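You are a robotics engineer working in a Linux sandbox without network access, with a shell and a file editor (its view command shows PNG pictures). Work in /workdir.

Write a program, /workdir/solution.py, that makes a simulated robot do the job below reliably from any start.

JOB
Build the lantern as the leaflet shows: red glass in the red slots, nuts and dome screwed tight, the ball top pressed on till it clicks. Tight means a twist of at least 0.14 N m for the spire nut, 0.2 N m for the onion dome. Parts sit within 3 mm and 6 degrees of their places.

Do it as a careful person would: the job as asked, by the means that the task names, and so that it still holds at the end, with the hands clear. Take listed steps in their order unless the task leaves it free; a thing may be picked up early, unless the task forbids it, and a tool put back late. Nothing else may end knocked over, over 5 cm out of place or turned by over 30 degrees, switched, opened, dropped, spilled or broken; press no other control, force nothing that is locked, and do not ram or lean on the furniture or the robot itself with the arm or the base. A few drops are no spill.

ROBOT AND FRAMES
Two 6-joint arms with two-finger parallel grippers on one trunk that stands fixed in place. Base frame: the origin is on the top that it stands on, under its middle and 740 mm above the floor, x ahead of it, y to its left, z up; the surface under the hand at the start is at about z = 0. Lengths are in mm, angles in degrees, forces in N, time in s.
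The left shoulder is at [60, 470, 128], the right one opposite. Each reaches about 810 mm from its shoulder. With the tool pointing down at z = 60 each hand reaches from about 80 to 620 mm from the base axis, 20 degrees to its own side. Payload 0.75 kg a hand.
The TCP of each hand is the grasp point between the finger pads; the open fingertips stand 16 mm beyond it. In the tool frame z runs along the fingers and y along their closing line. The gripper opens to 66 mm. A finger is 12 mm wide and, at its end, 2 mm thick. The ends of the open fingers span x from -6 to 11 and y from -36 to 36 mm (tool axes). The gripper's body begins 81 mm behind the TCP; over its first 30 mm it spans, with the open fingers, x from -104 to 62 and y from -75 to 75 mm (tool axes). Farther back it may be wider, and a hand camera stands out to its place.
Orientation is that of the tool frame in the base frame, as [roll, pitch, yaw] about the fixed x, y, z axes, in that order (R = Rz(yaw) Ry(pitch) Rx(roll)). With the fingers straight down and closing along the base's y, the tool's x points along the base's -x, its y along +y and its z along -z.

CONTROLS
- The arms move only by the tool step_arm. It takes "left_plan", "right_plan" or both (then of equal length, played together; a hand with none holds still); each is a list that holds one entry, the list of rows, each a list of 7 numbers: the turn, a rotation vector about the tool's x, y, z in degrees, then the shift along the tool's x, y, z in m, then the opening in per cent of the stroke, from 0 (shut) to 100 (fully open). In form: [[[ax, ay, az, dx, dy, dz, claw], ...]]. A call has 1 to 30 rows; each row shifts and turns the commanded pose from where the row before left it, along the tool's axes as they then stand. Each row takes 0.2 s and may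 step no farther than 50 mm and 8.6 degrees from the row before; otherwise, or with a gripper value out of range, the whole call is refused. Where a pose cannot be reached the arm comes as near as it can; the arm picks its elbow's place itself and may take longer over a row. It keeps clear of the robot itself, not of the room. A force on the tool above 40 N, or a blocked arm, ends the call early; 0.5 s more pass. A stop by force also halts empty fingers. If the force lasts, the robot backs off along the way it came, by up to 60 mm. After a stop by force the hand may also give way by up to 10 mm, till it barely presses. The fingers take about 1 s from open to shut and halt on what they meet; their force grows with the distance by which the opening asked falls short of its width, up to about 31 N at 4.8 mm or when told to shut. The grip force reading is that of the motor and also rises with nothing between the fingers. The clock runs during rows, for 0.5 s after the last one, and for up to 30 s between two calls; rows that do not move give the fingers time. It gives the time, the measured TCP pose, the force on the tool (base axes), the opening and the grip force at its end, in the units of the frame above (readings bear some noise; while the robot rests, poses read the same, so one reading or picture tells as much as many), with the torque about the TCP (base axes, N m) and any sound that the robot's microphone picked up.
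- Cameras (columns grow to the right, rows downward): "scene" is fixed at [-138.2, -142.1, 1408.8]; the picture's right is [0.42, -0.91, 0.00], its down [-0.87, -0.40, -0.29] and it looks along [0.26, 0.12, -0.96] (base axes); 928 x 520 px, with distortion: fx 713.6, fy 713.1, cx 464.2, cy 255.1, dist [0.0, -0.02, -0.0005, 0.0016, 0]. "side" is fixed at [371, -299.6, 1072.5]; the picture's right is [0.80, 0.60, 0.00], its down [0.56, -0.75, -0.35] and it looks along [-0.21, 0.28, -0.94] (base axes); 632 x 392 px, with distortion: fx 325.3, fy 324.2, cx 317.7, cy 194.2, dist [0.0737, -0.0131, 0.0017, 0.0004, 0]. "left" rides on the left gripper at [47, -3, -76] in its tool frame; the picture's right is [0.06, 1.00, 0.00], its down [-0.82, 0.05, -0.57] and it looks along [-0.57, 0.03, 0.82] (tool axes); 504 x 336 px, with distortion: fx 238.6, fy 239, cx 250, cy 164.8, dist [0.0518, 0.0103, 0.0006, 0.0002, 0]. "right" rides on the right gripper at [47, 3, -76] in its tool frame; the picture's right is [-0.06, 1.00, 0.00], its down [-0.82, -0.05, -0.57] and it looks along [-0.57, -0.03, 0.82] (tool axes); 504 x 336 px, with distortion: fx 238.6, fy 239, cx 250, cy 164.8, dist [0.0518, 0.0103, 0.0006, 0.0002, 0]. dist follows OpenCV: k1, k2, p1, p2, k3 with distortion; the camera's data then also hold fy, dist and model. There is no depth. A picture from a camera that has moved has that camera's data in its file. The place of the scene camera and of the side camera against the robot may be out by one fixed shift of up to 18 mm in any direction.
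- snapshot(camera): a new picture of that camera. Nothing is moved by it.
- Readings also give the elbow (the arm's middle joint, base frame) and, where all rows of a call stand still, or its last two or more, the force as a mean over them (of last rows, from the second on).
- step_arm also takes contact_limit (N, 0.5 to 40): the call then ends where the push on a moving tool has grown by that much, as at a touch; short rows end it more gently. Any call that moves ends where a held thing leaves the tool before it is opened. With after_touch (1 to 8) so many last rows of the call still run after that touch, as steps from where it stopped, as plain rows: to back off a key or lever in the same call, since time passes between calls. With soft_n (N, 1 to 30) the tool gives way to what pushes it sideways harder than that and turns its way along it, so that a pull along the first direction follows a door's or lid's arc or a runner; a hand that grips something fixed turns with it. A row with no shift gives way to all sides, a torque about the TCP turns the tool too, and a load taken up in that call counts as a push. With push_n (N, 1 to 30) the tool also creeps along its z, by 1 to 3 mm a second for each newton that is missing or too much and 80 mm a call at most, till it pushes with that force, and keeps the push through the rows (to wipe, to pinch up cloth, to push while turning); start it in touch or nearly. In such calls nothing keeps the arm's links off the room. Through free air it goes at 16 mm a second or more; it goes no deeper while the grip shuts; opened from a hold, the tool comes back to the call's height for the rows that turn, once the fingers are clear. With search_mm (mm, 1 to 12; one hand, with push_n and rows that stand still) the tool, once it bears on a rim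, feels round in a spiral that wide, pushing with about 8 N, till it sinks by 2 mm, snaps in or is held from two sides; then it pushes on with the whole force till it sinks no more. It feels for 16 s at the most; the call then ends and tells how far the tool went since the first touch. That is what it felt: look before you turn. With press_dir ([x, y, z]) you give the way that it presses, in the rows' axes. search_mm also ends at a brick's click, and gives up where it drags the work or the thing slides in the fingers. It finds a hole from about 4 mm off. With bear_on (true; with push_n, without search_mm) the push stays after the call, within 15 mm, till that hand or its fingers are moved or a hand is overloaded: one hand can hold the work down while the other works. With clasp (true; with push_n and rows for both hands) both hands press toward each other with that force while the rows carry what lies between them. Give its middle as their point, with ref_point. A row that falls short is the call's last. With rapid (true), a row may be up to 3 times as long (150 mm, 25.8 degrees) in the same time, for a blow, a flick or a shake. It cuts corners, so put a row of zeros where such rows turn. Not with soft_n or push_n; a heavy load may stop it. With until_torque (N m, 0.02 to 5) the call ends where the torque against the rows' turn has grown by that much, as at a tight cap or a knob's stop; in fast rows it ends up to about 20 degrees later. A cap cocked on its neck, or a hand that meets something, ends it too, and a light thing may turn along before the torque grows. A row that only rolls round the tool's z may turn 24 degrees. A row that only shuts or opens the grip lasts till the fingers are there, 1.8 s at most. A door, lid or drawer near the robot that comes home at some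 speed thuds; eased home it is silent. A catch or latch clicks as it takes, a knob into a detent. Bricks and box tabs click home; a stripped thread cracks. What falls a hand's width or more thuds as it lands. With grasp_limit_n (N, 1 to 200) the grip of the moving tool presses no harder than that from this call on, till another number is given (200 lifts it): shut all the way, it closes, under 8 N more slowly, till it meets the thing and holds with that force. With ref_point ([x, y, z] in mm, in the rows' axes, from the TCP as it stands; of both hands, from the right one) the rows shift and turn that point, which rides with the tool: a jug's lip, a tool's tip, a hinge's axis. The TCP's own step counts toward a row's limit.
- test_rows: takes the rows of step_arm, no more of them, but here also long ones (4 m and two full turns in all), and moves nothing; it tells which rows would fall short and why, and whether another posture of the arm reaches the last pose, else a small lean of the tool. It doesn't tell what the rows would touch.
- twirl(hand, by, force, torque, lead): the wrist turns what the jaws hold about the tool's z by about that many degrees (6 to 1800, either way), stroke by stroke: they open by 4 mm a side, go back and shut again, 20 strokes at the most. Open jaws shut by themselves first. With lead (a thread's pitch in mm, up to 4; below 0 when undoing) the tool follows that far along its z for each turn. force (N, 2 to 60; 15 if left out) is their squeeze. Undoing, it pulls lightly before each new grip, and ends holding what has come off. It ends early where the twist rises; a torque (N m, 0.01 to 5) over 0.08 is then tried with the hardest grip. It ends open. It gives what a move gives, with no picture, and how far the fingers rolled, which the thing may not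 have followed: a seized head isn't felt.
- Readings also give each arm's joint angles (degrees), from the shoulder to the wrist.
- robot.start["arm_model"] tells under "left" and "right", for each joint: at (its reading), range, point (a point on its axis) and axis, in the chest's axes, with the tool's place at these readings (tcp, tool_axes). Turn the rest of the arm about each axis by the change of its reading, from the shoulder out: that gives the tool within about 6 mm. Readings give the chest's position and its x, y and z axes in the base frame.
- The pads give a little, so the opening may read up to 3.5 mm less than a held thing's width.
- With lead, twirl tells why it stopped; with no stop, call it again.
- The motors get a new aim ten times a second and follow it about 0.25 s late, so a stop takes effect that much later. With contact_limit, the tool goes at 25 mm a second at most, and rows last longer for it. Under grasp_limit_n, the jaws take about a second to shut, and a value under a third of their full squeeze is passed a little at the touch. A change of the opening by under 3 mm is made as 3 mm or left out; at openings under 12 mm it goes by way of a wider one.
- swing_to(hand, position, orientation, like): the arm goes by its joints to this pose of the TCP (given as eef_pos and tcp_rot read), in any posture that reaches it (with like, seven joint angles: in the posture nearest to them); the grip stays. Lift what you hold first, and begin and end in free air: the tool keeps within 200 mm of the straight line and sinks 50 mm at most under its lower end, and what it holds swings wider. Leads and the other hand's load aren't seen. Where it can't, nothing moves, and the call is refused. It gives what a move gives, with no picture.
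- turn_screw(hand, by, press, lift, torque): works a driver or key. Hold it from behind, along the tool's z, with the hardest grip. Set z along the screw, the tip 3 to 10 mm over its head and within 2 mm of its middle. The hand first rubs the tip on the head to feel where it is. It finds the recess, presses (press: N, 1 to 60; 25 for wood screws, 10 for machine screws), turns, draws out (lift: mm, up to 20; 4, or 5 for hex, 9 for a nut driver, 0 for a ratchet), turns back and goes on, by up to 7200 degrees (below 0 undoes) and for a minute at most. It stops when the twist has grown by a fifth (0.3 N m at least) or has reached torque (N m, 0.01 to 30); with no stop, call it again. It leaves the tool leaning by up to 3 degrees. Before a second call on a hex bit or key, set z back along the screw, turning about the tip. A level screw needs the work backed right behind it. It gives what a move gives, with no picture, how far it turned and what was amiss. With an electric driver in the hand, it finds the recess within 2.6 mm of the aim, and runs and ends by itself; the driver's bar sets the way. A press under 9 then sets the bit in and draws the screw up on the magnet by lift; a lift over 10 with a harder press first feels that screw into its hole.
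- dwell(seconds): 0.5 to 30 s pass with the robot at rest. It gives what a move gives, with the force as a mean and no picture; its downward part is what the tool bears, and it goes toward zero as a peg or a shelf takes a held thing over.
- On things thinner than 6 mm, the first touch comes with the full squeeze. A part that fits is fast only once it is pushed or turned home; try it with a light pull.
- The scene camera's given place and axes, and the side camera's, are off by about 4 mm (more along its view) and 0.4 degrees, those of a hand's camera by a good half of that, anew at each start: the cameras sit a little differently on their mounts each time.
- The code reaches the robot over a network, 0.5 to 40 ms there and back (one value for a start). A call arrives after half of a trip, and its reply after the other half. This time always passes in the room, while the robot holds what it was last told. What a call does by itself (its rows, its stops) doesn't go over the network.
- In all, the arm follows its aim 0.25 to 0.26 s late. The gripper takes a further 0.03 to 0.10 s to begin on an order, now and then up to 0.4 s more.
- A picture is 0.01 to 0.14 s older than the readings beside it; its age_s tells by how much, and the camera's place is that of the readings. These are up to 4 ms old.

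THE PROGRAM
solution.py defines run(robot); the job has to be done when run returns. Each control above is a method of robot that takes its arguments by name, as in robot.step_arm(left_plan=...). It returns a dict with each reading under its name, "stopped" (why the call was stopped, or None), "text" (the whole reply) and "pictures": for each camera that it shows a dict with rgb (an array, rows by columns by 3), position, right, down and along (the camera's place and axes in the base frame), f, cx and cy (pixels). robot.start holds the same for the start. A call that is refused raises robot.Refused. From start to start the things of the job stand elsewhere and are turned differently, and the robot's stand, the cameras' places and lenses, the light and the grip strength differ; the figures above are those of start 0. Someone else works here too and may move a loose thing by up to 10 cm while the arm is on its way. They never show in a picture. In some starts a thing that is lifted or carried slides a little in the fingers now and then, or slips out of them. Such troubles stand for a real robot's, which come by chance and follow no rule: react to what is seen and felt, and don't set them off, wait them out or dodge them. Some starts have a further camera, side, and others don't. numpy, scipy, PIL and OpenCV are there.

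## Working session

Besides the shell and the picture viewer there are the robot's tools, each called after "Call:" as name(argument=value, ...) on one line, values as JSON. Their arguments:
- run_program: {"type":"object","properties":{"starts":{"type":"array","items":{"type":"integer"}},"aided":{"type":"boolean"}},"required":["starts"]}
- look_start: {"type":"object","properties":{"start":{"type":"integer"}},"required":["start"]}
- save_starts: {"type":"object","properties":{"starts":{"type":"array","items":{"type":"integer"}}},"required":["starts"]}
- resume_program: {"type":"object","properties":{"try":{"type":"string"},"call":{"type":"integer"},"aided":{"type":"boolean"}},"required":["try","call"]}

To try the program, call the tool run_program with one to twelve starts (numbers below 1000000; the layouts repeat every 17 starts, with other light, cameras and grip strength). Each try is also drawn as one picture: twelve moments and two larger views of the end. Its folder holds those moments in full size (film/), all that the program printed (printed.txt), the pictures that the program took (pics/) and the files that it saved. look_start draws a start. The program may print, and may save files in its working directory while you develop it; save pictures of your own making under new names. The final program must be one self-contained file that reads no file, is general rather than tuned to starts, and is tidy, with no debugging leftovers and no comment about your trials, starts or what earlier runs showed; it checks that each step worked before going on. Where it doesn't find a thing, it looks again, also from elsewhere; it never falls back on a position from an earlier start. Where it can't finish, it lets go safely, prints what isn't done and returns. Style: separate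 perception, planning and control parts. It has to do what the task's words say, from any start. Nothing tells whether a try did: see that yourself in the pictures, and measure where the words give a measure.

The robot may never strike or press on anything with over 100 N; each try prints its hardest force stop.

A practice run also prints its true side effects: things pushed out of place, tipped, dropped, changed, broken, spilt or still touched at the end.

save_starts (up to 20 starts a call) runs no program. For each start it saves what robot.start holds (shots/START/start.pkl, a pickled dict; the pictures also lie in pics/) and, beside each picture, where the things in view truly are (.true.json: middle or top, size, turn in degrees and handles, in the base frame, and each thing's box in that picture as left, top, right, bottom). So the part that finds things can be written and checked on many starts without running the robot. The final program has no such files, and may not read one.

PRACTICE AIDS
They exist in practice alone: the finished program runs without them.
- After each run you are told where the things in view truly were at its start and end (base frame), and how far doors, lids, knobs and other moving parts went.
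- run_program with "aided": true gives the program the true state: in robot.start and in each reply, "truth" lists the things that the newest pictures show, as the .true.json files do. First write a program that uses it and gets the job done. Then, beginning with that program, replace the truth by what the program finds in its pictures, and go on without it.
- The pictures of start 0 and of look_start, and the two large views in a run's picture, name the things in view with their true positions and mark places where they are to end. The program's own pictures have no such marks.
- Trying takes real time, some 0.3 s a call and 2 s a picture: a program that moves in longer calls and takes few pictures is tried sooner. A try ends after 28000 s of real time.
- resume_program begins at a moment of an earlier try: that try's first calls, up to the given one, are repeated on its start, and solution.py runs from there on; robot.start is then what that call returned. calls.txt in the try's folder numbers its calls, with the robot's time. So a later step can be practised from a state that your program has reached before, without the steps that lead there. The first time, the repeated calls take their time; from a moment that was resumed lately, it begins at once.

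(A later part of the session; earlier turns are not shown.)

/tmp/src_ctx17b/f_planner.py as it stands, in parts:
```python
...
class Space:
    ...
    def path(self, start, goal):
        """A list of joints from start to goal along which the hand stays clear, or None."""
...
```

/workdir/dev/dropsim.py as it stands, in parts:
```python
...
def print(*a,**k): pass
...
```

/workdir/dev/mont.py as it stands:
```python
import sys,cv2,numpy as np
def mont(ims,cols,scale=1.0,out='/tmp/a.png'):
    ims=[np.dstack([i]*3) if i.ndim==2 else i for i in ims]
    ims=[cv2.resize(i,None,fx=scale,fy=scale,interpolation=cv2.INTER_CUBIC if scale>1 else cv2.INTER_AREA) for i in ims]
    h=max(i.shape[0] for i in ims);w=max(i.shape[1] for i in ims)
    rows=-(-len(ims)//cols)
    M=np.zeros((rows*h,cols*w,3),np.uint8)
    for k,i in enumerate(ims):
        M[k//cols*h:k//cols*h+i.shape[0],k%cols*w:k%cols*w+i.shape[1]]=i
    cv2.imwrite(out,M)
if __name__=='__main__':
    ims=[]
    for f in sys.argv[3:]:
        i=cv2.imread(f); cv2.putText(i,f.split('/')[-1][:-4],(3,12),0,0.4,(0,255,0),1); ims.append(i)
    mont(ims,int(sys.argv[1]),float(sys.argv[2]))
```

```bash
cd /workdir && cat src/g_control.py src/z_job.py
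```

```text
# ======================================================================================
# Control
# ======================================================================================

class Failure(Exception):
    """A step didn't work."""


class DeadEnd(Exception):
    """A step can't work, however often it is tried."""


class NoRoute(DeadEnd):
    """The planner knows no way to bring a part to a place."""


class Arm:
    """Moves one hand to true poses, by way of the estimate of its errors."""

    ROW_SHIFT, ROW_TURN = 42.0, 8.0
    TRIM_GAIN, TRIM_LIMIT = np.array([0.7, 0.7, 0.5, 0.3, 0.3, 0.6]), np.array([8, 8, 10, 1.5, 1.5, 2])
    DROOP, FRICTION = np.array([0, 0.3, 0.34, 0, 0.08, 0]), np.array([0.11, 0.55, 0.42, 0.24, 0.2, 0.14])

    def __init__(self, robot, world, side):
        self.robot, self.world, self.side = robot, world, side
        self.hand = world.hands[side]
        self.kinematics = self.hand.kinematics
        self.opening, self.sounds = FULL_OPENING, ""
        self.command, self.reply = self.hand.reading, robot.start
        self.goal, self.sense, self.trim = self.hand.q, np.zeros(6), np.zeros(6)

    @property
    def tool(self):
        return self.world.pose(self.hand)

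    @property
    def twist(self):
        """The torque against a clockwise turn of the upright tool."""
        return self.reply[self.side + "_wrist_torque"][2]

    @property
    def support(self):
        """The upward force on the tool."""
        return self.reply[self.side + "_force"][2]

    @property
    def lag(self):
        """How far the tool is above where it was sent."""
        return self.hand.reading[2, 3] - self.kinematics.forward(self.goal)[2, 3]

    def note(self, reply):
        self.reply = reply
        self.sounds += str(reply.get("heard", ""))
        for hand in self.world.hands.values():
            hand.read(reply)
        return reply

    def resync(self):
        """Makes the pose that the arm is at its commanded one."""
        self.command, self.goal = self.hand.reading, self.hand.q
        angles = Rotation.from_matrix(self.command[:3, :3]).as_euler("xyz", degrees=True)
        try:
            self.note(self.robot.swing_to(hand=self.side, position=self.command[:3, 3].tolist(), orientation=angles.tolist()))
        except self.robot.Refused as refusal:
            print(f"The {self.side} arm can't be reset here: {refusal}")

    def aim(self, T):
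        """The joints, as the motors read them, that put the tool truly at T."""
        q = self.kinematics.joints(T)
        reading = None if q is None else q - self.world.joint_errors(self.hand, q)
        if q is None or np.any(((reading < JOINT_LOW - 4) | (reading > JOINT_HIGH + 4))[:5]):
            raise Failure(f"a pose is out of the {self.side} arm's reach")
        return reading

    def send(self, poses, **options):
        """Commands one pose a row; tells whether the arm got to the last. Rows are rounded as the robot rounds them."""
        for first in range(0, len(poses), 30):
            rows = []
            for T in poses[first:first + 30]:
                twist = to_twist(inverse(self.command) @ T)
                shift, rotation = twist[:3].round(1), twist[3:].round(2)
                self.command = self.command @ from_twist(np.r_[shift, rotation])
                rows.append([*rotation.tolist(), *(shift / 1000).tolist(), 100 * self.opening / FULL_OPENING])
            reply = self.note(self.robot.step_arm(**{self.side + "_plan": [rows]}, **options))
            if reply["stopped"] or "out of reach" in reply["text"]:
                print(f"The {self.side} arm stopped: {reply['stopped'] or 'out of reach'}")
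                self.resync()
                return False
        return True

    def play(self, commands, **options):
        """Runs through commanded poses, in as many rows as it takes."""
        poses = [self.command]
        for command in commands:
            twist = to_twist(inverse(poses[-1]) @ command)
            count = 1 + int(max(np.linalg.norm(twist[:3]) / 49, np.linalg.norm(twist[3:]) / 8.5))
            poses += [poses[-1] @ from_twist(twist * k / count) for k in range(1, count + 1)]
        return self.send(poses[1:], **options)

    def led(self, way):
        """Commanded poses for a list of joints; each joint is led by as much as weight and friction hold it back."""
        commands = []
        for q in way:
            self.sense = np.clip(self.sense + (q - self.goal) / 0.15, -1, 1)
            self.goal = q
            lead = self.sense * self.FRICTION - self.DROOP
            load = self.kinematics.sag(q)[0]
            lead[1] += 0.55 * abs(load) * self.sense[1] - 1.35 * load
            commands.append(self.kinematics.forward(np.clip(q + lead, JOINT_LOW - 3, JOINT_HIGH + 3)))
        return commands

    def relax(self):
        """Starts the next move from where the arm is, so that it no longer presses on anything."""
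        self.goal, self.trim = self.hand.q, np.zeros(6)

    def follow(self, path, still=0):
        """Goes along straight lines between sets of true joints."""
        way = [self.hand.q]
        for q in path[1:]:
            start, goal = way[-1], self.aim(self.kinematics.forward(q))
            poses = [self.kinematics.forward(start + share * (goal - start)) for share in np.linspace(0, 1, 9)]
            steps = np.array([to_twist(inverse(a) @ b) for a, b in zip(poses, poses[1:])])
            count = 1 + int(8 * max(np.linalg.norm(steps[:, :3], axis=1).max() / self.ROW_SHIFT,
                                    np.linalg.norm(steps[:, 3:], axis=1).max() / self.ROW_TURN))
            way += [start + (goal - start) * k / count for k in range(1, count + 1)]
        if len(way) > 1:
            way.insert(-1, 0.25 * way[-2] + 0.75 * way[-1])
            self.relax()
            commands = self.led(way[1:])
            if not self.play(commands + commands[-1:] * still):
                raise Failure(f"the {self.side} arm was stopped on its way")

    def travel(self, T, opening=None, still=1):
        """Goes to a pose on a way that is clear of everything."""
        wide = max(self.opening, opening or 0)
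        space = Space(self.world, self.hand, self.hand.width if self.world.children(self.hand) else wide)
        goal = space.joints(T)
        path = None if goal is None else space.path(self.kinematics.joints(self.tool, np.inf), goal)
        if path is None:
            raise Failure(f"the {self.side} arm has no clear way")
        self.opening = opening or self.opening
        if effort(path[0], goal) > 0.5:
            self.world.change_posture(self.hand)
        self.follow(path, still)

    def shift(self, shifts, speed=60.0):
        """Goes straight through poses that are shifted from the present one, as far as the arm reaches."""
        start, space, points = self.tool, Space(self.world, self.hand, self.hand.width), [np.zeros(3)]
        for shift in shifts:
            points += list(np.linspace(points[-1], shift, 2 + int(np.linalg.norm(shift - points[-1]) / speed / 0.2))[1:])
        poses = list(itertools.takewhile(lambda T: space.joints(T) is not None, (pose(p) @ start for p in points[1:])))
        self.relax()
        return not poses or self.play(self.led([self.aim(T) for T in poses]))

    def rise(self, height):
        return self.shift([-height * DOWN])

    def error(self, T, point):
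        """How far a point that rides on the tool, and the tool's turn, are from where the pose T has them."""
        tool = self.tool
        return np.r_[carry(tool, point) - carry(T, point), to_twist(pose(rotation=tool[:3, :3] @ T[:3, :3].T))[3:]]

    def lower(self, T, point, speed=30.0, **options):
        """Goes straight to T, trimmed about a point on the tool by what earlier moves fell short of."""
        centre, start = carry(T, point), self.kinematics.forward(self.goal)
        goal = self.kinematics.forward(self.aim(pose(centre) @ from_twist(self.trim) @ pose(-centre) @ T))
        twist = to_twist(inverse(start) @ goal)
        count = 1 + int(np.linalg.norm(twist[:3]) / speed / 0.2)
        way = [self.kinematics.joints(start @ from_twist(twist * k / count), np.inf) for k in range(1, count + 1)]
        return self.play(self.led(way), **options)

    def settle(self, T, point, heights, tolerance=(np.inf, np.inf, np.inf)):
        """Comes down over T through these heights, trimming away the error of the point at each.

        It goes on in a few small steps till the errors sideways, in height and in yaw are within the tolerance.
        Tells whether the way down was free.
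        """
        for k, height in enumerate([*heights, *(heights[-1] - 0.4 * np.arange(1, 5))]):
            lag = self.lag
            if not self.lower(lifted(T, height), point):
                raise Failure(f"the {self.side} arm was stopped on its way down")
            error = self.error(lifted(T, max(height, heights[-1])), point)
            trace("settle", height, error, self.trim)
            if error[2] > 8 and self.lag > lag + 2.5:
                return False
            if k >= len(heights) - 1 and np.all(np.abs([np.hypot(*error[:2]), error[2], error[5]]) < tolerance):
                break
            self.trim = np.clip(self.trim - error * self.TRIM_GAIN, -self.TRIM_LIMIT, self.TRIM_LIMIT)
        return True

    def grip(self, opening):
        self.opening = opening
        if not self.play([self.command] * (1 if opening else 2)):
            self.play([self.command] * 2)

    def release(self, grip):
        """Stops pressing and opens just enough to be clear of a part."""
        self.relax()
        self.opening = min(max(grip.release, 0 if self.opening else self.hand.width + 8), FULL_OPENING)
        self.play(self.led([self.goal] * 3))

    def push(self, force, shift=None):
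        """Pushes straight down for two seconds, and then along a level shift if one is given."""
        shifts = [np.zeros(3)] * 10 + ([] if shift is None else list(np.outer(np.linspace(0.05, 1, 20), shift)))
        if self.send([pose(s) @ self.command for s in shifts], push_n=force, press_dir=(DOWN @ self.tool[:3, :3]).tolist()):
            self.resync()

    def roll(self, angle):
        """Turns the wrist's last joint to this angle."""
        change = angle - self.kinematics.joints(self.command, np.inf)[5]
        self.goal = np.r_[self.goal[:5], angle]
        steps = np.linspace(0, change, 2 + int(abs(change) / 23.5))[1:]
        if not self.send([self.command @ turn(2, step) for step in steps]):
            raise Failure(f"the {self.side} wrist was stopped")

    def view(self):
        return View(self.world.hands.values(), self.hand, self.robot.snapshot(camera=self.side)["pictures"][self.side])

# ======================================================================================
# The job
# ======================================================================================

class Job:
    """The steps of the leaflet, and what to do when one of them goes wrong."""

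    TRIES = 12

    def __init__(self, robot):
        self.lookout = Lookout(robot)
        self.world = self.lookout.world
        self.handler = Handler(self.lookout)
        self.fastener = Fastener(self.handler)
        self.base, self.leaflet = self.world.add(BASE), self.world.add(LEAFLET)
        self.racks = [self.world.add(COLUMN_RACK), self.world.add(PANEL_RACK)]
        for rack, kind, yaw, entry, sigmas in zip(self.racks, (COLUMN, PANEL), (0, 60), (PEG, 10),
                                                  ((1, 1, 0.2, 0.5, 0.5, 0), (1, 0.5, 0.3, 2.5, 0.3, 0.2))):
            for k in range(6):
                part = self.world.add(kind)
                self.world.put(part, rack, rack_place(k, yaw), sigmas)
                part.place = Place(rack, part.rest, entry)
        for kind in (ROOF, SOCKET, CANDLE, DOME, BALL, NUT, NUT, NUT):
            self.world.add(kind)
        self.red_slots, self.red_panels = [], []

    def parts(self, kind):
        return [thing for thing in self.world.things if thing.kind is kind]

    def survey(self):
        """Calibrates the hands on the base, finds everything and tells the colours."""
        lookout, world = self.lookout, self.world
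        views, close = lookout.find_first(self.base, self.leaflet)
        world.far_wall, world.right_wall, world.left_edge = table_edges(world, views)
        self.red_slots = red_slots(world, close, self.base)
        lookout.find(lookout.discover(views + close))
        self.red_panels = red_panels(world, views + close, self.parts(PANEL))
        trace_survey(self)

    def steps(self):
        """The leaflet's steps: like parts, and the places that they go to."""
        base, (roof,), (dome,) = self.base, self.parts(ROOF), self.parts(DOME)
        rods = [Place(base, rod_place(k, PLATE_TOP), (SHORT_ROD if k % 2 else LONG_ROD) - PLATE_TOP) for k in range(6)]
        slots = [Place(base, slot_place(k), SLOT_TOP - PLATE_TOP, polar(12, 60 * k + 30)) for k in range(6)]
        return [
            (self.parts(SOCKET), [Place(base, planar(0, 0, 0, PLATE_TOP), 6)]),
            (self.parts(CANDLE), [Place(base, planar(0, 0, 0, PLATE_TOP + 12), 16)]),
            (self.parts(COLUMN), rods),
            (self.red_panels, [slots[k] for k in self.red_slots]),
            ([p for p in self.parts(PANEL) if p not in self.red_panels],
             [slots[k] for k in range(6) if k not in self.red_slots]),
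            ([roof], [Place(base, planar(0, 0, 0, COLUMN_TOP), LONG_ROD - COLUMN_TOP)]),
            (self.parts(NUT), [Place(base, rod_place(k, ROOF_TOP), LONG_ROD - ROOF_TOP, stop=5.2) for k in (0, 2, 4)]),
            ([dome], [Place(roof, planar(0, 0, 0, DOME_SEAT), NECK_TOP - DOME_SEAT, stop=2.3)]),
            (self.parts(BALL), [Place(dome, planar(0, 0, 0, SHOULDER), SPIKE_TOP - SHOULDER, stop=1.3)]),
        ]

    def build(self):
        steps = self.steps()
        nuts, rods = next(step for step in steps if step[0][0].kind is NUT)
        for parts, places in steps:
            if parts[0].kind is COLUMN:
                self.stand_up([nut for nut in nuts if np.linalg.norm(self.world.relative(nut, self.base)[:2, 3]) < 150],
                              rods[0])
            if parts[0].kind is ROOF:
                self.stand_up(nuts, rods[0])
            self.fit_all(parts, places)

    def stand_up(self, nuts, goal):
        """Stands nuts up before the lantern takes the room for it; those that can't be reached yet have to wait."""
        for nut in nuts:
            try:
                self.work_on(nut, goal, [], lambda: not nut.lost and is_upright(self.world.pose(nut)))
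            except NoRoute as failure:
                print(failure)

    def fit_all(self, parts, places):
        """Fits like parts to like places, first those that are far from the nearer arm; the others serve as stations."""
        def distance(T, hand):
            return np.linalg.norm(T[:3, 3] - hand.kinematics.shoulder)

        near, far = sorted(self.world.hands.values(), key=lambda hand: sum(distance(self.world.pose(p), hand) for p in parts))
        free = sorted(places, key=lambda place: -distance(place.pose(self.world), near))
        while free:
            loose = sorted((part for part in parts if not part.fitted), key=lambda part: distance(self.world.pose(part), far))
            held = [part for part in loose if isinstance(part.parent, Hand)]
            for goal, part in itertools.product(free, held or loose):
                try:
                    self.work_on(part, goal, [place for place in free if place is not goal], lambda: part.fitted)
                except NoRoute as failure:
                    print(failure)
                    if part.place not in free:
                        continue
                    part.fitted = True
                free.remove(part.place)
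                trace_done(self, part)
                break
            else:
                raise DeadEnd(f"no {parts[0].kind.name} can be brought to its place")

    def plan(self, part, goal, others):
        move = plan_next(self.world, part, goal, others)
        if move is None:
            raise NoRoute(f"no arm can bring this {part.kind.name} to that place")
        trace("move", part.kind.name, move.hand.side, move.cost, "tilt", np.arctan2(np.hypot(*move.hold[:2, 2]), -move.hold[2, 2]) / RAD, "grip", move.grip.height, move.grip.width, move.grip.beyond, "direct", move.place is goal, (self.world.pose(move.place.host) @ move.seat)[:3, 3])
        return move

    def work_on(self, part, goal, others, done):
        """Moves a part on towards its goal till done() holds, recovering from what goes wrong.

        A move that fails twice with the part in the hand is undone, and another one is planned.
        """
        move, undo, source, troubles = None, None, part.place, []
        for _ in range(self.TRIES):
            try:
                if troubles:
                    self.recover(part, move, source, troubles[-1])
                if done():
                    return
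                if part.place is not goal and (part.place or not isinstance(part.parent, Hand)):
                    move, source, troubles = self.plan(part, goal, others), part.place, []
                    undo = plan_return(self.world, part, move)
                elif len(troubles) > 1 and undo and part.parent is move.hand:
                    move.hand.failed_grasps.append(self.world.pose(undo.place.host) @ undo.seat @ undo.hold)
                    move, undo = undo, None
                self.carry_out(part, move, goal)
                troubles = []
            except Failure as failure:
                print(f"Trouble: {failure}.")
                trace_trouble(self, part, failure)
                troubles.append(failure)
        raise DeadEnd(f"the {part.kind.name} can't be fitted")

    def carry_out(self, part, move, goal):
        """Does what is left to do of a move."""
        handler = self.handler
        arm = self.lookout.use(handler.arm_of(move.hand))
        if isinstance(move, Drag):
            handler.drag(arm, part, move)
            return
        if part.place is not move.place:
            if part.parent is not arm.hand:
                handler.take(arm, part, move)
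            if move.place.holder:
                handler.offer(arm, part, move)
                return
            handler.insert(arm, part, move)
            handler.note_placed(part, move)
            if not move.place.stop:
                handler.let_go(arm, part)
                handler.check_placed(arm, part)
        if move.place.stop:
            self.fastener.fasten(arm, part, move)
        part.fitted = move.place is goal

    def recover(self, part, move, source, failure):
        """Draws the hand back and finds out where things are; a part may have stayed on or fallen onto one of its places."""
        arm, foot = self.handler.arm_of(move.hand), self.world.pose(part)[:3, 3]
        missing = failure.thing if isinstance(failure, Missing) else None
        in_hand = isinstance(part.parent, Hand)
        held = in_hand and self.handler.holds(self.handler.arm_of(part.parent), part.grip)
        distances = {place: np.hypot(*(place.pose(self.world)[:2, 3] - foot[:2]))
                     for place in (move.place, source) if place and place.host}
        near = [place for place, distance in distances.items() if distance < 25]
        if arm.opening == 0 and not (held and part.parent is arm.hand):
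            arm.release(move.grip)
        arm.rise(max([HOVER] + [place.pose(self.world)[2, 3] + place.entry + 25 - foot[2] for place in near if held]))
        if not held and (in_hand or missing is part):
            places = [place for place in distances if place in near or (in_hand and place is source)]
            self.find_part(part, sorted(places, key=distances.get))
        elif missing not in (None, part) and not self.lookout.confirm(missing):
            self.lookout.find([self.world.lose(missing)])
        elif missing is None and not held:
            self.lookout.look_round(foot)
        self.lookout.find()

    def find_part(self, part, places):
        """Looks for a part on some places, whose rack may have been moved, and then on the table."""
        world, lookout, last = self.world, self.lookout, self.world.pose(part)
        for place in places:
            world.lose(part)
            root = root_of(place.host)
            moved = root is not self.base and not lookout.confirm(root)
            views = None if moved else lookout.views_of(part.kind.shape, place.pose(world))
            world.put(part, place.host, lifted(place.rest, place.stop / 2), seat_play(part.kind))
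            if moved:
                lookout.find([world.lose(root)])
            if lookout.confirm(part, views):
                part.place = None if is_astray(world, part, place) else place
                return
        world.put(part, None, last, np.zeros(6))
        lookout.find([world.lose(part)])

    def clear_hands(self):
        """Sets down whatever is still held, and parks the arms."""
        for arm in self.lookout.arms:
            for part in self.world.children(arm.hand):
                self.handler.set_down(self.lookout.use(arm), part)
            if arm.opening == 0:
                arm.release(PANEL.grip)
                arm.rise(HOVER)
        for arm in self.lookout.arms:
            self.lookout.park(arm)

    def undone(self):
        return [thing.kind.name for thing in self.world.things if thing.kind.grip and not thing.fitted]


def run(robot):
    job = Job(robot)
    for stage in ((job.survey, job.build), (job.clear_hands,)):
        try:
            for step in stage:
                step()
        except (Failure, DeadEnd, robot.Refused) as failure:
            print(f"Stopped: {failure}.")
    print("Not fitted: " + ", ".join(job.undone()) if job.undone() else "The lantern is built.")
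```

```bash
cd /workdir && cat src/j_fastening.py; cat dev/mkresume.py; cat dev/final.py; cat dev/state.py | head -80
```

```text
# ======================================================================================
# Skills: fastening
# ======================================================================================

STROKE = 165.0


class Thread:
    """How a part is screwed on.

    stride: the turn between two checks of the twist near the seat. step: the turn between them when tightening.
    tight: the twist reading, in N m, that counts as tight, with a margin. plenty: the one at which tightening ends.
    aside: how far off the tool's axis the part is taken for tightening, as it creeps along the pads.
    """

    def __init__(self, stride, step, tight, plenty, aside):
        self.stride, self.step, self.tight, self.plenty, self.aside = stride, step, tight, plenty, aside


THREADS = {NUT: Thread(46, 8, 0.16, 0.24, 2.8), DOME: Thread(18, 4, 0.23, 0.33, 2.0)}


class Fastener:
    """Screws and presses parts home that sit at the start of their threads or pegs."""

    def __init__(self, handler):
        self.handler, self.lookout, self.world = handler, handler.lookout, handler.world

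    def measure(self, arm, part):
        """The height of a part over its seat."""
        view = arm.view()
        self.handler.observe_host(view, part.parent, [part])
        if not self.lookout.observe(view, part, np.diag([0.1, 0.1, 1.0, 0.1, 0.1, 0]) ** 2):
            raise Missing(part, "on the lantern")
        return (self.world.pose(part) - part.place.pose(self.world))[2, 3]

    def over(self, arm, part):
        """The upright tool pose that grips a part with the wrist turned as it is."""
        x, y, z = self.world.pose(part)[:3, 3]
        return planar(x, y, heading(-arm.tool[:, 0]), z) @ part.grip.pose()

    def regrip(self, arm, part, roll, aside=0.3):
        """Lets go, turns the wrist back and takes the part anew, with its axis this far off the tool's."""
        arm.release(part.grip)
        arm.roll(roll)
        height = self.measure(arm, part)
        arm.settle(self.over(arm, part) @ pose((-aside, 0, 0)), np.array([0, 0, 10.0]), [0.5], (1.0, 2.0, 3.0))
        arm.grip(0)
        self.handler.check_width(arm, part)
        trace("regrip", height, self.world.relative(part, arm.hand)[:3, 3])
        return height

    def run_down(self, arm, stride):
        """One stroke; tells whether it ended at a rising twist."""
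        twists = []
        for angle in np.arange(STROKE, arm.hand.q[5] + 5, -stride)[::-1]:
            arm.roll(angle)
            twists.append(arm.twist)
            if arm.twist > 0.12:
                break
        trace("run", np.array(twists), arm.hand.width)
        return max(twists, default=0) > 0.12

    def tighten(self, arm, thread):
        """Turns on in small steps, till the twist is plenty or the pads slip; tells the twist that was reached."""
        twists, axis = [], pose((thread.aside, 0, 0))
        arm.relax()
        arm.play(arm.led([arm.goal]))
        while len(twists) * thread.step < 64 and sum(twist > thread.plenty for twist in twists) < 2:
            arm.play([arm.command @ axis @ turn(2, thread.step) @ inverse(axis)])
            twists.append(arm.twist)
        trace("tighten", np.array(twists), arm.hand.width)
        return max(np.mean(twists[k:k + 3]) for k in range(max(len(twists) - 2, 1)))

    def screw(self, arm, part):
        """Screws a part down and tightens it; where the twist has little to spare, it does so up to three times."""
        thread, twists = THREADS[part.kind], []
        self.run_down(arm, thread.stride)
        for _ in range(16):
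            height = self.regrip(arm, part, -STROKE)
            if self.run_down(arm, 165 if part.kind is NUT and height > 1.5 else thread.stride):
                self.regrip(arm, part, -30.0, thread.aside)
                twists.append(self.tighten(arm, thread))
                if max(twists) > thread.tight * (1.25 if len(twists) < 3 else 1):
                    return
                if len(twists) == 5:
                    break
        raise Failure(f"the {part.kind.name} doesn't get tight")

    @staticmethod
    def push_till_click(arm, forces):
        for force in [*forces, None]:
            if "snap" in arm.sounds or "click" in arm.sounds:
                return True
            if force:
                arm.push(force)
                trace("push", force, arm.sounds, arm.hand.width)
        return False

    def on_top(self, arm, ball):
        """The tool pose with the fingertips on the ball's top; it leans about the ball's middle as far as the reach needs."""
        space, middle = Space(self.world, arm.hand, 0), carry(self.world.pose(ball), (0, 0, ball.grip.height))
        across = np.cross(unit((arm.kinematics.shoulder - middle) * (1, 1, 0)), DOWN)
        poses = [pose(middle) @ from_twist(np.r_[0, 0, 0, lean * across]) @ pose(-middle) @ lifted(self.over(arm, ball), 17.5)
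                 for lean in range(0, 36, 5)]
        return next((T for T in poses if space.joints(lifted(T, 22)) is not None), poses[-1])

    def press(self, arm, ball):
        """Presses the ball till it clicks: held at first, then with the fingertips on its top."""
        if self.handler.holds(arm, ball.grip):
            if self.push_till_click(arm, (13, 16)):
                return
            self.handler.let_go(arm, ball)
        self.measure(arm, ball)
        arm.grip(12.5)
        arm.settle(self.on_top(arm, ball), np.array([0, 0, FINGERTIP]), (18, 10.5, 4.5, 0), (0.8, 2.0, 3.0))
        clicked = self.push_till_click(arm, (16, 20, 25))
        arm.rise(10)
        if not clicked:
            raise Failure(f"the {ball.kind.name} doesn't click")

    def fasten(self, arm, part, move):
        self.lookout.use(arm)
        if not self.handler.holds(arm, part.grip):
            arm.travel(lifted(self.world.pose(part) @ move.hold, HOVER), part.grip.opening)
            if part.kind is not BALL:
                self.regrip(arm, part, arm.hand.q[5])
        (self.press if part.kind is BALL else self.screw)(arm, part)
        self.handler.let_go(arm, part)
"""python3 dev/mkresume.py RUN STATE [python statements for the hook]: builds solution.py to go on from a checkpoint."""
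import sys,pickle,subprocess
run,st=sys.argv[1:3]; path=f'/workdir/runs/{run}/state_{st}.pkl'
open('/tmp/resume.py','w').write(f'''
{sys.argv[3] if len(sys.argv)>3 else ""}
def _run(robot):
    job=load_job(robot,{path!r}); _T['n']=0
    try:
        {sys.argv[4] if len(sys.argv)>4 else "job.build()"}
    except (Failure,DeadEnd) as e: print('Stopped:',e)
    job.clear_hands()
''')
subprocess.run(['python3','dev/build.py','src/z_job.py','dev/state.py','dev/trace.py','dev/drop.py','/tmp/resume.py']); print('call',pickle.load(open(path,'rb'))['n'])
"""Builds the self-contained solution.py: the sources without tracing and resume helpers."""
import ast,glob,re
text='\n'.join(open(f).read().rstrip('\n')+'\n' for f in sorted(glob.glob('/workdir/src/[a-z]_*.py')))
lines=text.split('\n'); drop=set()
for n in ast.walk(ast.parse(text)):
    if isinstance(n,ast.Expr) and isinstance(n.value,ast.Call) and isinstance(n.value.func,ast.Name) and n.value.func.id.startswith('trace'):
        drop|=set(range(n.lineno-1,n.end_lineno))
text='\n'.join(l for i,l in enumerate(lines) if i not in drop)
open('/workdir/solution.py','w').write(text)
tree=ast.parse(text)
for f in ast.walk(tree):
    if isinstance(f,ast.FunctionDef):
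        st={n.id for n in ast.walk(f) if isinstance(n,ast.Name) and isinstance(n.ctx,ast.Store)}|{a.arg for a in f.args.args}
        ld={n.id for n in ast.walk(f) if isinstance(n,ast.Name) and isinstance(n.ctx,ast.Load)}
        if st-ld-{'_','self'}: print('unused in',f.name,st-ld-{'_','self'})
print(len(text.split('\n')),'lines; longest',max(map(len,text.split('\n'))),'trace' in text)


def save_state(L,name,**extra):
    W=L.world; nodes=[None]+list(W.hands.values())+W.things
    d=dict(x=W.x,P=W.P,things=[(t.kind.name,nodes.index(t.parent),t.rest,t.lost) for t in W.things],places=[t.place and (t.place.rest,t.place.entry,t.place.aside,t.place.stop) for t in W.things],walls=(W.far_wall,W.right_wall,W.left_edge),
           qs=[(h.q,h.width) for h in W.hands.values()],cams=[h.camera.rest for h in W.hands.values()],kin=[h.kinematics.__dict__ for h in W.hands.values()],arms=[(a.command,a.opening,a.trim) for a in L.arms],extra=extra,gains={s:h.blue_gain for s,h in W.hands.items()},n=_T['n'],fitted=[t.fitted for t in W.things])
    if 'job' in _T: d['reds']=(_T['job'].red_slots,[W.things.index(p) for p in _T['job'].red_panels])
    pickle.dump(d,open(f'state_{name}.pkl','wb')); trace('CHECKPOINT',name,'call',_T['n'])
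def load_state(robot,path):
    d=pickle.load(open(path,'rb')); s=int(path.split('start')[1].split('/')[0].split('_')[0].split('.')[0])
    L=Lookout.__new__(Lookout); W=L.world=World(pickle.load(open(f'/workdir/shots/{s%17}/start.pkl','rb')))
    kinds={k.name:k for k in globals().values() if isinstance(k,Kind)}
    for t in d['things']: W.add(kinds[t[0]])
    nodes=[None]+list(W.hands.values())+W.things
    for t,(_,p,r,l) in zip(W.things,d['things']): t.parent,t.rest,t.lost=nodes[p],r,l
    for t,p in zip(W.things,d.get('places',[])): t.place=p and Place(t.parent,*p)
    for t,f in zip(W.things,d.get('fitted',[])): t.fitted=f
    W.x,W.P=d['x'],d['P']; W.far_wall,W.right_wall,W.left_edge=(*d['walls'],535)[:3]
    for h,c,k in zip(W.hands.values(),d['cams'],d['kin']):
        h.camera.rest=c; h.kinematics.__dict__.update(k)
        if robot and 'left_eef_pos' in robot.start: h.read(robot.start)
    import os
    for h in W.hands.values():
        f=os.path.dirname(path)+f'/pics/000_{h.side}.png'
        h.blue_gain=d['gains'][h.side] if 'gains' in d else blue_gain(cv2.imread(f)[...,::-1]) if os.path.exists(f) else 1.0
    if not robot:
        for h,(q,w) in zip(W.hands.values(),d.get('qs',[])): h.q,h.width=q,w
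    if not robot: robot=type('R',(),{'start':{'left_eef_pos':0}})
    L.arms=[Arm(robot,W,s) for s in('left','right')]
    for a,(c,o,t) in zip(L.arms,d['arms']): a.command,a.opening,a.trim=c,o,t
    if robot and 'left_eef_pos' not in robot.start: L.arms[0].note(robot.dwell(seconds=0.5))
    for a in L.arms: a.relax()
    _T['n']=d['n']; _T['L']=L
    return L,d['extra']
def load_job(robot,path):
    L,ex=load_state(robot,path); d=pickle.load(open(path,'rb')); W=L.world
    J=Job.__new__(Job); J.lookout,J.world=L,W; J.handler=Handler(L); J.fastener=Fastener(J.handler); J.base,J.leaflet=W.things[:2]; J.racks=W.things[2:4]
    J.red_slots,J.red_panels=d['reds'][0],[W.things[i] for i in d['reds'][1]]; _T['job']=J
    J.fit_all=lambda parts,places: Job.fit_all(J,parts,[q for q in places if not any(p.fitted and p.place.host is q.host and np.allclose(p.place.rest,q.rest) for p in parts)])
    return J
```

```bash
cd /workdir && grep -n swing_to runs/051_start147/calls.txt; ls runs/051_start147/pics | grep -v png | tail -3; python3 - <<'E'
import json,glob,os,numpy as np
np.set_printoptions(precision=2,suppress=True)
for f in sorted(glob.glob('/workdir/runs/051_start147/pics/*.json')):
    n=int(os.path.basename(f).split('_')[0])
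    if n<382: continue
    d=json.load(open(f))
    if n==382: print(d.keys())
    p,r,dn,a=[np.array(d[k]) for k in('position','right','down','along')]
    s=1 if 'left' in f else -1
    Rc=np.array([[0.06*s,1,0],[-0.82,0.05*s,-0.57],[-0.57,0.03*s,0.82]]).T
    R=np.array([r,dn,a]).T@Rc.T
    tcp=p-R@np.array([47,-3*s,-76])
    print(os.path.basename(f),'tcp',tcp,'z',R[:,2],'x',R[:,0])
E
cat src/f_planner.py | sed -n 150,498p
```

```text
1:1 0.8 s swing_to
2:2 1.5 s swing_to
216:216 333.4 s swing_to
320:320 454.4 s swing_to
478_right.json
481_right.json
490_right.json
dict_keys(['position', 'right', 'down', 'along', 'f', 'cx', 'cy', 'fy', 'dist', 'model', 'age_s'])
382_left.json tcp [228.49 350.93 173.59] z [ 0.23 -0.19 -0.95] x [-0.73  0.62 -0.3 ]
384_left.json tcp [264.25 310.98  71.42] z [ 0.45  0.2  -0.87] x [-0.65  0.74 -0.17]
387_left.json tcp [265.29 314.22  33.71] z [ 0.45  0.2  -0.87] x [-0.64  0.75 -0.17]
398_left.json tcp [242.28   0.87 225.18] z [-0.85 -0.53  0.01] x [ 0.   -0.02 -1.  ]
400_right.json tcp [236.55   1.29 343.18] z [ 0.08  0.34 -0.94] x [-0.26 -0.9  -0.35]
403_right.json tcp [247.57   4.13 301.48] z [ 0.02  0.35 -0.93] x [-0.27 -0.9  -0.34]
410_right.json tcp [258.52   1.05 340.52] z [-0.02  0.44 -0.9 ] x [-0.32 -0.85 -0.41]
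413_right.json tcp [266.87  14.9  301.72] z [-0.04  0.42 -0.9 ] x [-0.31 -0.87 -0.39]
424_right.json tcp [277.92  20.49 339.17] z [-0.03  0.54 -0.84] x [-0.32 -0.8  -0.51]
428_right.json tcp [277.08  19.99 337.64] z [ 0.07  0.49 -0.87] x [-0.53 -0.72 -0.45]
431_right.json tcp [270.    31.07 298.23] z [ 0.05  0.4  -0.92] x [-0.46 -0.81 -0.37]
441_right.json tcp [275.39  31.46 332.19] z [-0.09  0.58 -0.8 ] x [-0.17 -0.81 -0.57]
444_right.json tcp [275.6   32.88 331.13] z [ 0.31  0.38 -0.87] x [-0.71 -0.53 -0.47]
447_right.json tcp [267.3   31.39 296.33] z [ 0.31  0.38 -0.87] x [-0.71 -0.52 -0.48]
459_right.json tcp [263.57  25.74 331.52] z [ 0.09  0.46 -0.88] x [-0.34 -0.82 -0.46]
462_right.json tcp [260.77  10.71 298.61] z [ 0.05  0.56 -0.83] x [-0.35 -0.77 -0.54]
465_right.json tcp [266.5   12.68 334.25] z [ 0.08  0.4  -0.91] x [-0.57 -0.73 -0.38]
468_right.json tcp [261.33  13.75 298.04] z [ 0.08  0.41 -0.91] x [-0.57 -0.73 -0.38]
478_right.json tcp [263.09  12.43 330.59] z [-0.12  0.48 -0.87] x [-0.09 -0.88 -0.47]
481_right.json tcp [255.75   9.2  300.06] z [-0.19  0.45 -0.87] x [-0.07 -0.89 -0.44]
490_right.json tcp [258.78  10.01 335.63] z [-0.28  0.49 -0.82] x [ 0.18 -0.82 -0.55]
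    Directions that differ from those from the points in unlike are preferred.
    """
    world, hand = space.world, space.hand
    sights = [(-0.35, 0)] if roll is not None or radius > 35 else [(-0.33, 0), (-0.25, -0.5), (-0.25, 0.5)]
    rolls = [roll] if roll is not None else [hand.q[5], *range(-150, 151, 50)]
    leans = [(0, 0), *itertools.product(range(0, 360, 45), (15, 30, 45))]
    outward, options = heading(point - hand.kinematics.shoulder), []
    for (direction, tilt), angle, sight in itertools.product(leans, rolls, sights):
        T = pointing(outward + direction, tilt, angle + direction)
        ray = T[:3, :3] @ unit(np.array([*sight, 1]))
        T[:3, 3] = point - distance * ray - T[:3, :3] @ hand.camera.rest[:3, 3]
        q = space.joints(T) if carry(T, space.corners)[:, 2].min() > max(space.floor + 6, OVER_SHORT_PARTS) else None
        if q is not None:
            similar = sum(max(0, 1 - angle_between(ray, point - other) / 45) for other in unlike)
            options.append((effort(hand.q, q) / 2 + 2 * strain(q) + abs(angle_between(ray, DOWN) - slant) / 12
                            + 4 * similar, T))
    others = world.solids(without=without, but=hand)
    probes = point + np.vstack([np.zeros(3), -12 * DOWN, radius * np.eye(3)[:2], -radius * np.eye(3)[:2]])
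    best, least = None, np.inf
    for cost, T in sorted(options, key=lambda option: option[0])[:200]:
        if cost < least and space.room(T, 16) >= 15:
            back = inverse(T @ hand.camera.rest)
            cost += 12 * covered([(shape, back @ at) for shape, at in others], carry(back, probes), 0.95).mean()
            best, least = (T, cost) if cost < least else (best, least)
    return best


class Place:
    """Where a part can sit: at a pose on a host, or on the table if that is None.

    entry is the height over it at which the part starts to be guided, and stop that from which it has to be screwed or
    pressed home. A part that can't come from straight above comes from aside, which is a shift in the host's axes.
    A place in the air has a holder: the hand that holds the part there, in the posture that it then has.
    """

    def __init__(self, host, rest, entry=0.0, aside=(0, 0, 0), stop=0.0, holder=None):
        self.host, self.rest, self.entry, self.aside, self.stop = host, rest, entry, np.array(aside, float), stop
        self.holder = holder

    def pose(self, world):
        return world.pose(self.host) @ self.rest

    def way(self, world):
        """The shifts from the seat by which a part leaves it."""
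        aside, up = world.pose(self.host)[:3, :3] @ self.aside, -DOWN
        if self.aside.any():
            return [(self.entry + 8) * up, aside + (self.entry + 10) * up, 2 * aside + (self.entry + 35) * up]
        return [(self.entry + 25) * up]


def is_upright(T):
    return T[2, 2] > 0.8


def approach_cost(space, T, shifts):
    """The cost of coming to a tool pose by way of its shifted copies, and the joints there."""
    ends = [space.joints(pose(shift) @ T) for shift in [np.zeros(3), *shifts]]
    spare = -1 if any(q is None for q in ends) else 8
    for shift in [np.zeros(3), *shifts, 0.15 * shifts[0], 0.4 * shifts[0]]:
        spare = min(spare, space.room(pose(shift) @ T, 8)) if spare >= 0 else spare
    if spare < 0:
        return np.inf, None
    tried = sum(np.abs(to_twist(inverse(T) @ other)).max() < 12 for other in space.hand.failed_grasps)
    return 4 * np.mean([strain(q) for q in ends]) + 3 * (1 - spare / 8) ** 2 + abs(ends[0][5]) / 300 + 2 * tried, ends[0]


class Move:
    """A way to carry a part to a place: the hand and its grip, the tool's pose on the part, and the part's on the host."""

    def __init__(self, cost, hand=None, grip=None, hold=None, place=None, seat=None):
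        self.cost, self.hand, self.grip, self.hold, self.place, self.seat = cost, hand, grip, hold, place, seat


def grip_choices(kind, start, goal, seat):
    """The tilts with which a part may be held, each with the lean that the part may be left with, and a cost."""
    screwed, pressed = kind in (NUT, DOME) and goal.host is not None, kind is BALL and goal.host is not None
    if not is_upright(seat):
        choices = [(tilt, 0, ((tilt - 90) / 25) ** 2) for tilt in (90, 82, 98, 72, 108, 60, 120)]
    elif not is_upright(start):
        choices = [] if screwed or pressed else [(tilt, lean, (lean / 12) ** 2 + 4 * kind.is_long)
                                                 for tilt, lean in STAND_UPS.get(kind, [(42, 0), (46, 0)])]
    else:
        choices = [(tilt, 0, (tilt / 25) ** 2) for tilt in ((0,) if screwed else (0, 10, 20, 28, 36, 44))]
    return [(sign * tilt, sign * lean, cost + 0.4 * (sign < 0 and is_upright(start)))
            for tilt, lean, cost in choices for sign in ((1, -1) if tilt else (1,))]


def tip_heights(T, opening):
    return carry(T, list(itertools.product((-2, 8), (-opening / 2 - 2, opening / 2 + 2), (FINGERTIP,))))[:, 2]


def off_the_table(start, hold, opening):
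    """A hold on a part at the pose start, raised by as much as the open fingertips would be in the table."""
    return inverse(start) @ lifted(start @ hold, max(0.1 - tip_heights(start @ hold, opening).min(), 0))


def plan_move(world, part, start, source, goal):
    """The best way to bring a part from the pose start, at the place source (if any), to the place goal."""
    for grip in (part.kind.grip, *(part.kind.spare_grips if source is None else ())):
        move = plan_move_with(world, part, grip, start, source, goal)
        if move.hand:
            break
    return move


def plan_move_with(world, part, grip, start, source, goal):
    """The best such way with one grip. A part that is to be laid down may be taken askew; it turns between the pads."""
    kind, seat, best = part.kind, goal.pose(world), Move(np.inf)
    yaws1, yaws2 = [grip.yaws if is_upright(T) else (0, 180) for T in (start, seat)]
    slants = [(0, 0)] if is_upright(seat) else list(itertools.product((0, -9, 9), (0, -12, 12, -24, 24)))
    way_out, way_in = [-HOVER * DOWN, *(source.way(world) if source else ())], goal.way(world)
    holders = [source.holder] if source and source.holder else []
    for hand in world.hands.values():
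        if any(holder.side == hand.side for holder in holders):
            continue
        taking = Space(world, hand, grip.opening, [part], holders, grasping=source is None)
        leaving = Space(world, hand, grip.release, [part], [])
        for (tilt, lean, cost), (roll, skew) in itertools.product(grip_choices(kind, start, goal, seat), slants):
            cost += 0.6 * (np.abs(hand.q - PARKED).max() < 12) + abs(roll) / 30 + abs(skew) / 4
            if cost >= best.cost:
                continue
            leaning = pose((0, 0, grip.width / 2 * np.sin(abs(lean) * RAD))) @ turn(1, lean)
            holds = {yaw + roll: grip.pose(yaw + roll, tilt) @ turn(2, skew) for yaw in yaws1}
            if kind is COLUMN:
                holds = {yaw: off_the_table(start, hold, grip.opening) for yaw, hold in holds.items()}
            picks = [(yaw, *approach_cost(taking, start @ hold, way_out)) for yaw, hold in holds.items()]
            picks = [pick for pick in picks if pick[1] < np.inf]
            puts = [(yaw, *approach_cost(leaving, seat @ turn(2, yaw) @ leaning @ grip.pose(0, tilt), way_in))
                    for yaw in yaws2 if picks]
            for (yaw1, cost1, q1), (yaw2, cost2, q2) in itertools.product(picks, puts):
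                if cost2 < np.inf and (yaw2 - yaw1) % (kind.period or 1) == 0:
                    total = cost + cost1 + cost2 + (effort(hand.q, q1) + effort(q1, q2)) / 6
                    if total < best.cost:
                        best = Move(total, hand, grip, holds[yaw1], goal, goal.rest @ turn(2, yaw2) @ leaning @ turn(2, -yaw1))
    return best


def low_holds(world, part, start, hand, askew=False):
    """The best few ways for a hand to pick up a fallen long part below its top, as triples of cost, grip and hold.

    With askew, a panel that leans may be taken by its edges with one fingertip on the table and one over what it leans on.
    """
    picks = []
    for rank, grip in enumerate(part.kind.low_grips):
        leans = askew and grip.width > 40 and abs(start[2, 0]) > 0.05
        taking = Space(world, hand, grip.opening, [part], [], grasping=not leans)
        skews = np.copysign((0, 4, 8, 12), -start[2, 0] * start[2, 1]) if leans else (0,)
        for yaw, skew, tilt in itertools.product(grip.yaws, skews, (90, -90, 75, -75, 60, -60, 105, -105)):
            hold = grip.pose(yaw + skew, tilt)
            slant, tips = angle_between((start @ hold)[:3, 2], DOWN), tip_heights(start @ hold, grip.opening)
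            uneven = np.ptp(tips) if tips.min() < -0.9 else 0
            if slant < 50 and uneven < (22 if leans else 5.5):
                hold = off_the_table(start, hold, grip.opening)
                cost = approach_cost(taking, start @ hold, [-HOVER * DOWN])[0] + uneven / 2 + abs(skew) / 6
                picks.append((cost + (slant / 30) ** 2 + ((abs(tilt) - 90) / 25) ** 2 + rank / 4, grip, hold))
    return sorted((pick for pick in picks if pick[0] < np.inf), key=lambda pick: pick[0])[:6]


def plan_fetches(world, part, start, hand, askew):
    """The best few ways for a hand to pick up a fallen long part and hold it upright where the other hand reaches it."""
    taker = Space(world, next(other for other in world.hands.values() if other is not hand), 0, [part], [])
    takes = [part.kind.grip.pose(yaw, tilt) for yaw in range(0, 360, part.kind.period or 90) for tilt in (-20, 20)]
    fetches = []
    for cost, grip, hold in low_holds(world, part, start, hand, askew):
        space, offers = Space(world, hand, grip.release, [part], []), []
        for x, y, z, yaw in itertools.product((170, 230, 290), (-60, 0, 60), (150, 200), range(0, 360, 20)):
            seat = planar(x, y, yaw, z)
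            q = space.joints(seat @ hold)
            if q is not None and space.room(seat @ hold, 25) >= 25:
                hard = all(taker.joints(lifted(seat @ take, HOVER)) is None for take in takes)
                offers.append((4 * strain(q) + (abs(y) + z - 150) / 100 + abs(x - 230) / 200 + 3 * hard, seat, q))
        for extra, seat, q in sorted(offers, key=lambda offer: offer[0])[:2]:
            holder = copy.copy(hand)
            holder.q, holder.width = q, grip.width
            fetches.append(Move(cost + extra, hand, grip, hold, Place(None, seat, holder=holder), seat))
    return sorted(fetches, key=lambda fetch: fetch.cost)[:5]


def plan_return(world, part, move):
    """The move that undoes the start of a move of a part that is at rest now; None for one that a hand holds."""
    if isinstance(part.parent, Hand):
        return None
    place = part.place or Place(None, world.pose(part))
    return Move(0, move.hand, move.grip, move.hold, place, world.relative(part, place.host))


def plan_set_down(world, part, hand):
    """A tool pose that rests a held part on the table: upright if it is held by its top, else under the upright tool."""
    held, space = world.relative(part, hand), Space(world, hand, part.grip.release, [part], [])
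    tool = pose(rotation=held[:3, :3].T) if held[2, 2] < -0.5 else pointing(0, 0, 0)
    tool = lifted(tool, -min(carry(tool @ held, part.kind.shape.cloud)[:, 2].min(), tip_heights(tool, 0).min()))
    options = [spot.rest @ turn(2, yaw) @ tool for spot in free_spots(world, part, Place(None, world.pose(part)), 8)
               for yaw in range(0, 360, 30)]
    return min(options, key=lambda T: approach_cost(space, T, [-HOVER * DOWN])[0])


def free_spots(world, part, goal, count):
    """Places on the table with room round them, near a part and its goal; every other one is well within both arms' reach."""
    spots = np.array(list(itertools.product(range(110, 520, 15), range(-440, 440, 15))), float)
    room = cKDTree(world.cloud([part])[:, :2]).query(spots)[0] - (30 if part.kind.is_long else part.kind.shape.high[0])
    near, far = np.sort([np.linalg.norm(spots - h.kinematics.shoulder[:2], axis=1) for h in world.hands.values()], axis=0)
    costs = (sum(np.linalg.norm(spots - T[:2, 3], axis=1) for T in (world.pose(part), goal.pose(world))) / 400
             + np.maximum(70 - room, 0) / 20 + np.where(room < 20, np.inf, 0))
    places = []
    while len(places) < count and costs.min() < np.inf:
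        spot = spots[np.argmin(costs + (np.maximum(far - 520, 0) / 15 if len(places) % 2 else np.abs(near - 360) / 150))]
        places.append(Place(None, planar(*spot)))
        costs[np.linalg.norm(spots - spot, axis=1) < 60] = np.inf
    return places


def lying_at(world, kind, spot):
    """Places for a part to lie at a spot, across the way to the nearer arm, from where it is easily stood up."""
    toward = min((hand.kinematics.shoulder - spot.rest[:3, 3] for hand in world.hands.values()), key=np.linalg.norm)
    return [Place(None, spot.rest @ turn(2, heading(toward) + angle) @ resting_poses(kind)[1][0]) for angle in (75, -75)]


def cheapest_route(world, part, start, source, routes):
    """The first move of the cheapest of some routes, which are lists of places, with the cost of the whole route."""
    best = Move(np.inf)
    for route in routes:
        moves, total, T, last = [], 2.0 * len(route), start, source
        for place in route:
            if total + len(route) - len(moves) < best.cost:
                moves.append(plan_move(world, part, T, last, place))
                total, T, last = total + moves[-1].cost, place.pose(world), place
        if len(moves) == len(route) and total < best.cost:
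            best, best.cost = moves[0], total
    return best


def plan_route(world, part, start, source, goal, stations, askew=False):
    """The first move of the best way to bring a part to its goal: directly, or with new grips at stations or in the air."""
    routes = [[goal]] + [[station, goal] for station in stations]
    if not is_upright(start) and not part.kind.is_long:
        routes += [[place, station, goal] for station in stations for place in lying_at(world, part.kind, station)]
    moves = [cheapest_route(world, part, start, source, routes)]
    if part.kind.is_long and part.parent is None:
        for hand in world.hands.values():
            for fetch in plan_fetches(world, part, start, hand, askew):
                fetch.cost += cheapest_route(world, part, fetch.seat, fetch.place, routes).cost
                if fetch.cost < np.inf:
                    moves.append(fetch)
                    break
    return min(moves, key=lambda move: move.cost)


def plan_laying(world, part, hand, holds, place):
    """The first way to lay a long part down at a place that one of some low holds gives."""
    for (cost, grip, hold), yaw in itertools.product(holds, range(0, 360, part.kind.period or 15)):
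        seat = place.rest @ turn(2, yaw)
        drop = max(0.1 - tip_heights(seat @ hold, grip.release).min(), 0)
        if drop < 6 and abs((seat @ hold)[2, 1]) < 0.15 and (seat @ hold)[2, 2] < -0.8:
            seat = lifted(seat, drop)
            cost += approach_cost(Space(world, hand, grip.release, [part], []), seat @ hold, place.way(world))[0]
            if cost < np.inf:
                return Move(cost, hand, grip, hold, place, seat)
    return Move(np.inf)


def plan_clearing(world, part, goal, stations):
    """A move that lays a fallen long part in the open, from where it can be brought to its goal."""
    start, source = world.pose(part), part.place
    holds = {hand: low_holds(world, part, start, hand) for hand in world.hands.values()}
    for spot in free_spots(world, part, goal, 10)[1::2]:
        for place in lying_at(world, part.kind, spot):
            moves = [plan_laying(world, part, hand, holds[hand], place) for hand in holds]
            move = min(plan_move(world, part, start, source, place), *moves, key=lambda move: move.cost)
            if move.hand and plan_route(world, part, place.pose(world), place, goal, stations).hand:
                return move
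    return Move(np.inf)


class Drag(Move):
    """A move in which a fallen part is dragged by a shift, under the fingertips."""

    OPENINGS = {PANEL: 30.0, COLUMN: 7.0}

    def __init__(self, cost, hand, part, start, hold, shift):
        end = pose(shift) @ start
        super().__init__(cost, hand, part.kind.grip, hold, Place(None, end), end)
        self.shift, self.opening = shift, self.OPENINGS[part.kind]


def drag_shifts(world, part):
    """Level shifts that take a fallen part to where it has more room without meeting anything, each with a cost."""
    start, others = world.pose(part), world.solids(without=[part])
    points, tree = carry(lifted(start, 3), part.kind.shape.cloud[::3]), cKDTree(world.cloud([part])[:, :2])
    room, options = tree.query(points[:, :2])[0].min(), []
    for direction in heading(start[:, 2]) + np.arange(0, 360, 15):
        shifts = np.array([polar(length, direction) for length in range(0, 200, 4)])
        paths = points + shifts[:, None]
        met = within(others, paths.reshape(-1, 3)).reshape(paths.shape[:2]).sum(axis=1)
        free = np.minimum.accumulate((met <= met[0])
                                     & np.all(on_the_table(world, paths[..., :2]) == paths[..., :2], axis=(1, 2)))
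        for shift, path in zip(shifts[free][::3], paths[free][::3]):
            gain = min(tree.query(path[:, :2])[0].min(), 30) - room
            if gain > 9:
                options.append((np.linalg.norm(shift) / 60 - gain / 6, shift))
    return sorted(options, key=lambda option: option[0])


def plan_drag(world, part):
    """The best way to drag a long part that lies hemmed in into the open."""
    start, shape, opening = world.pose(part), part.kind.shape, Drag.OPENINGS[part.kind]
    middle, best = carry(start, shape.centre), Move(np.inf)
    if np.ptp(carry(start, shape.cloud)[:, 2]) > 45:
        return best
    spaces = [Space(world, hand, opening, [part], []) for hand in world.hands.values()]
    for (cost, shift), space, yaw in itertools.product(drag_shifts(world, part)[:20], spaces, (0, 180)):
        across = heading(start[:, 2]) + yaw + 90 * (part.kind is PANEL)
        T = planar(*middle[:2], across, middle[2] + shape.high[1] + FINGERTIP) @ pointing(0, 0, 0) @ pose((-PAD_MIDDLE, 0, 0))
        if cost < best.cost:
            way = [share * shift - 2 * DOWN for share in np.linspace(0, 1, 9)]
            cost += approach_cost(space, T, [-HOVER * DOWN, shift - HOVER * DOWN, *way])[0]
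            if cost < best.cost:
                best = Drag(cost, space.hand, part, start, inverse(start) @ T, shift)
    return best


def plan_next(world, part, goal, others):
    """The next move of a part towards its goal, where other places of its kind may serve as stations; or None.

    A long part that has fallen can have either end for its top.
    """
    def route(stations, askew=False):
        return plan_route(world, part, world.pose(part), part.place, goal, stations, askew)

    fallen = part.kind.is_long and part.parent is None
    if part.kind.is_long:
        free = [place for place in others if all(thing.place is not place for thing in world.things)]
        attempts = [lambda: route(free)]
        if fallen:
            attempts += [lambda: plan_clearing(world, part, goal, free), lambda: plan_drag(world, part),
                         lambda: route(free, askew=True)]
    else:
        spots = free_spots(world, part, goal, 16)
        attempts = [lambda: route(spots[:6]), lambda: route(spots[6:])]
    for attempt in attempts:
        move = attempt()
        if fallen:
            world.reverse(part)
            other = attempt()
            if other.cost < move.cost:
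                return other
            world.reverse(part)
        if move.hand:
            return move
    return None
```

```bash
cd /workdir && python3 dev/mont.py 3 1.0 runs/051_start147/pics/{384_left,387_left,398_left,400_right,403_right,413_right}.png
```

```text
(no output)
```

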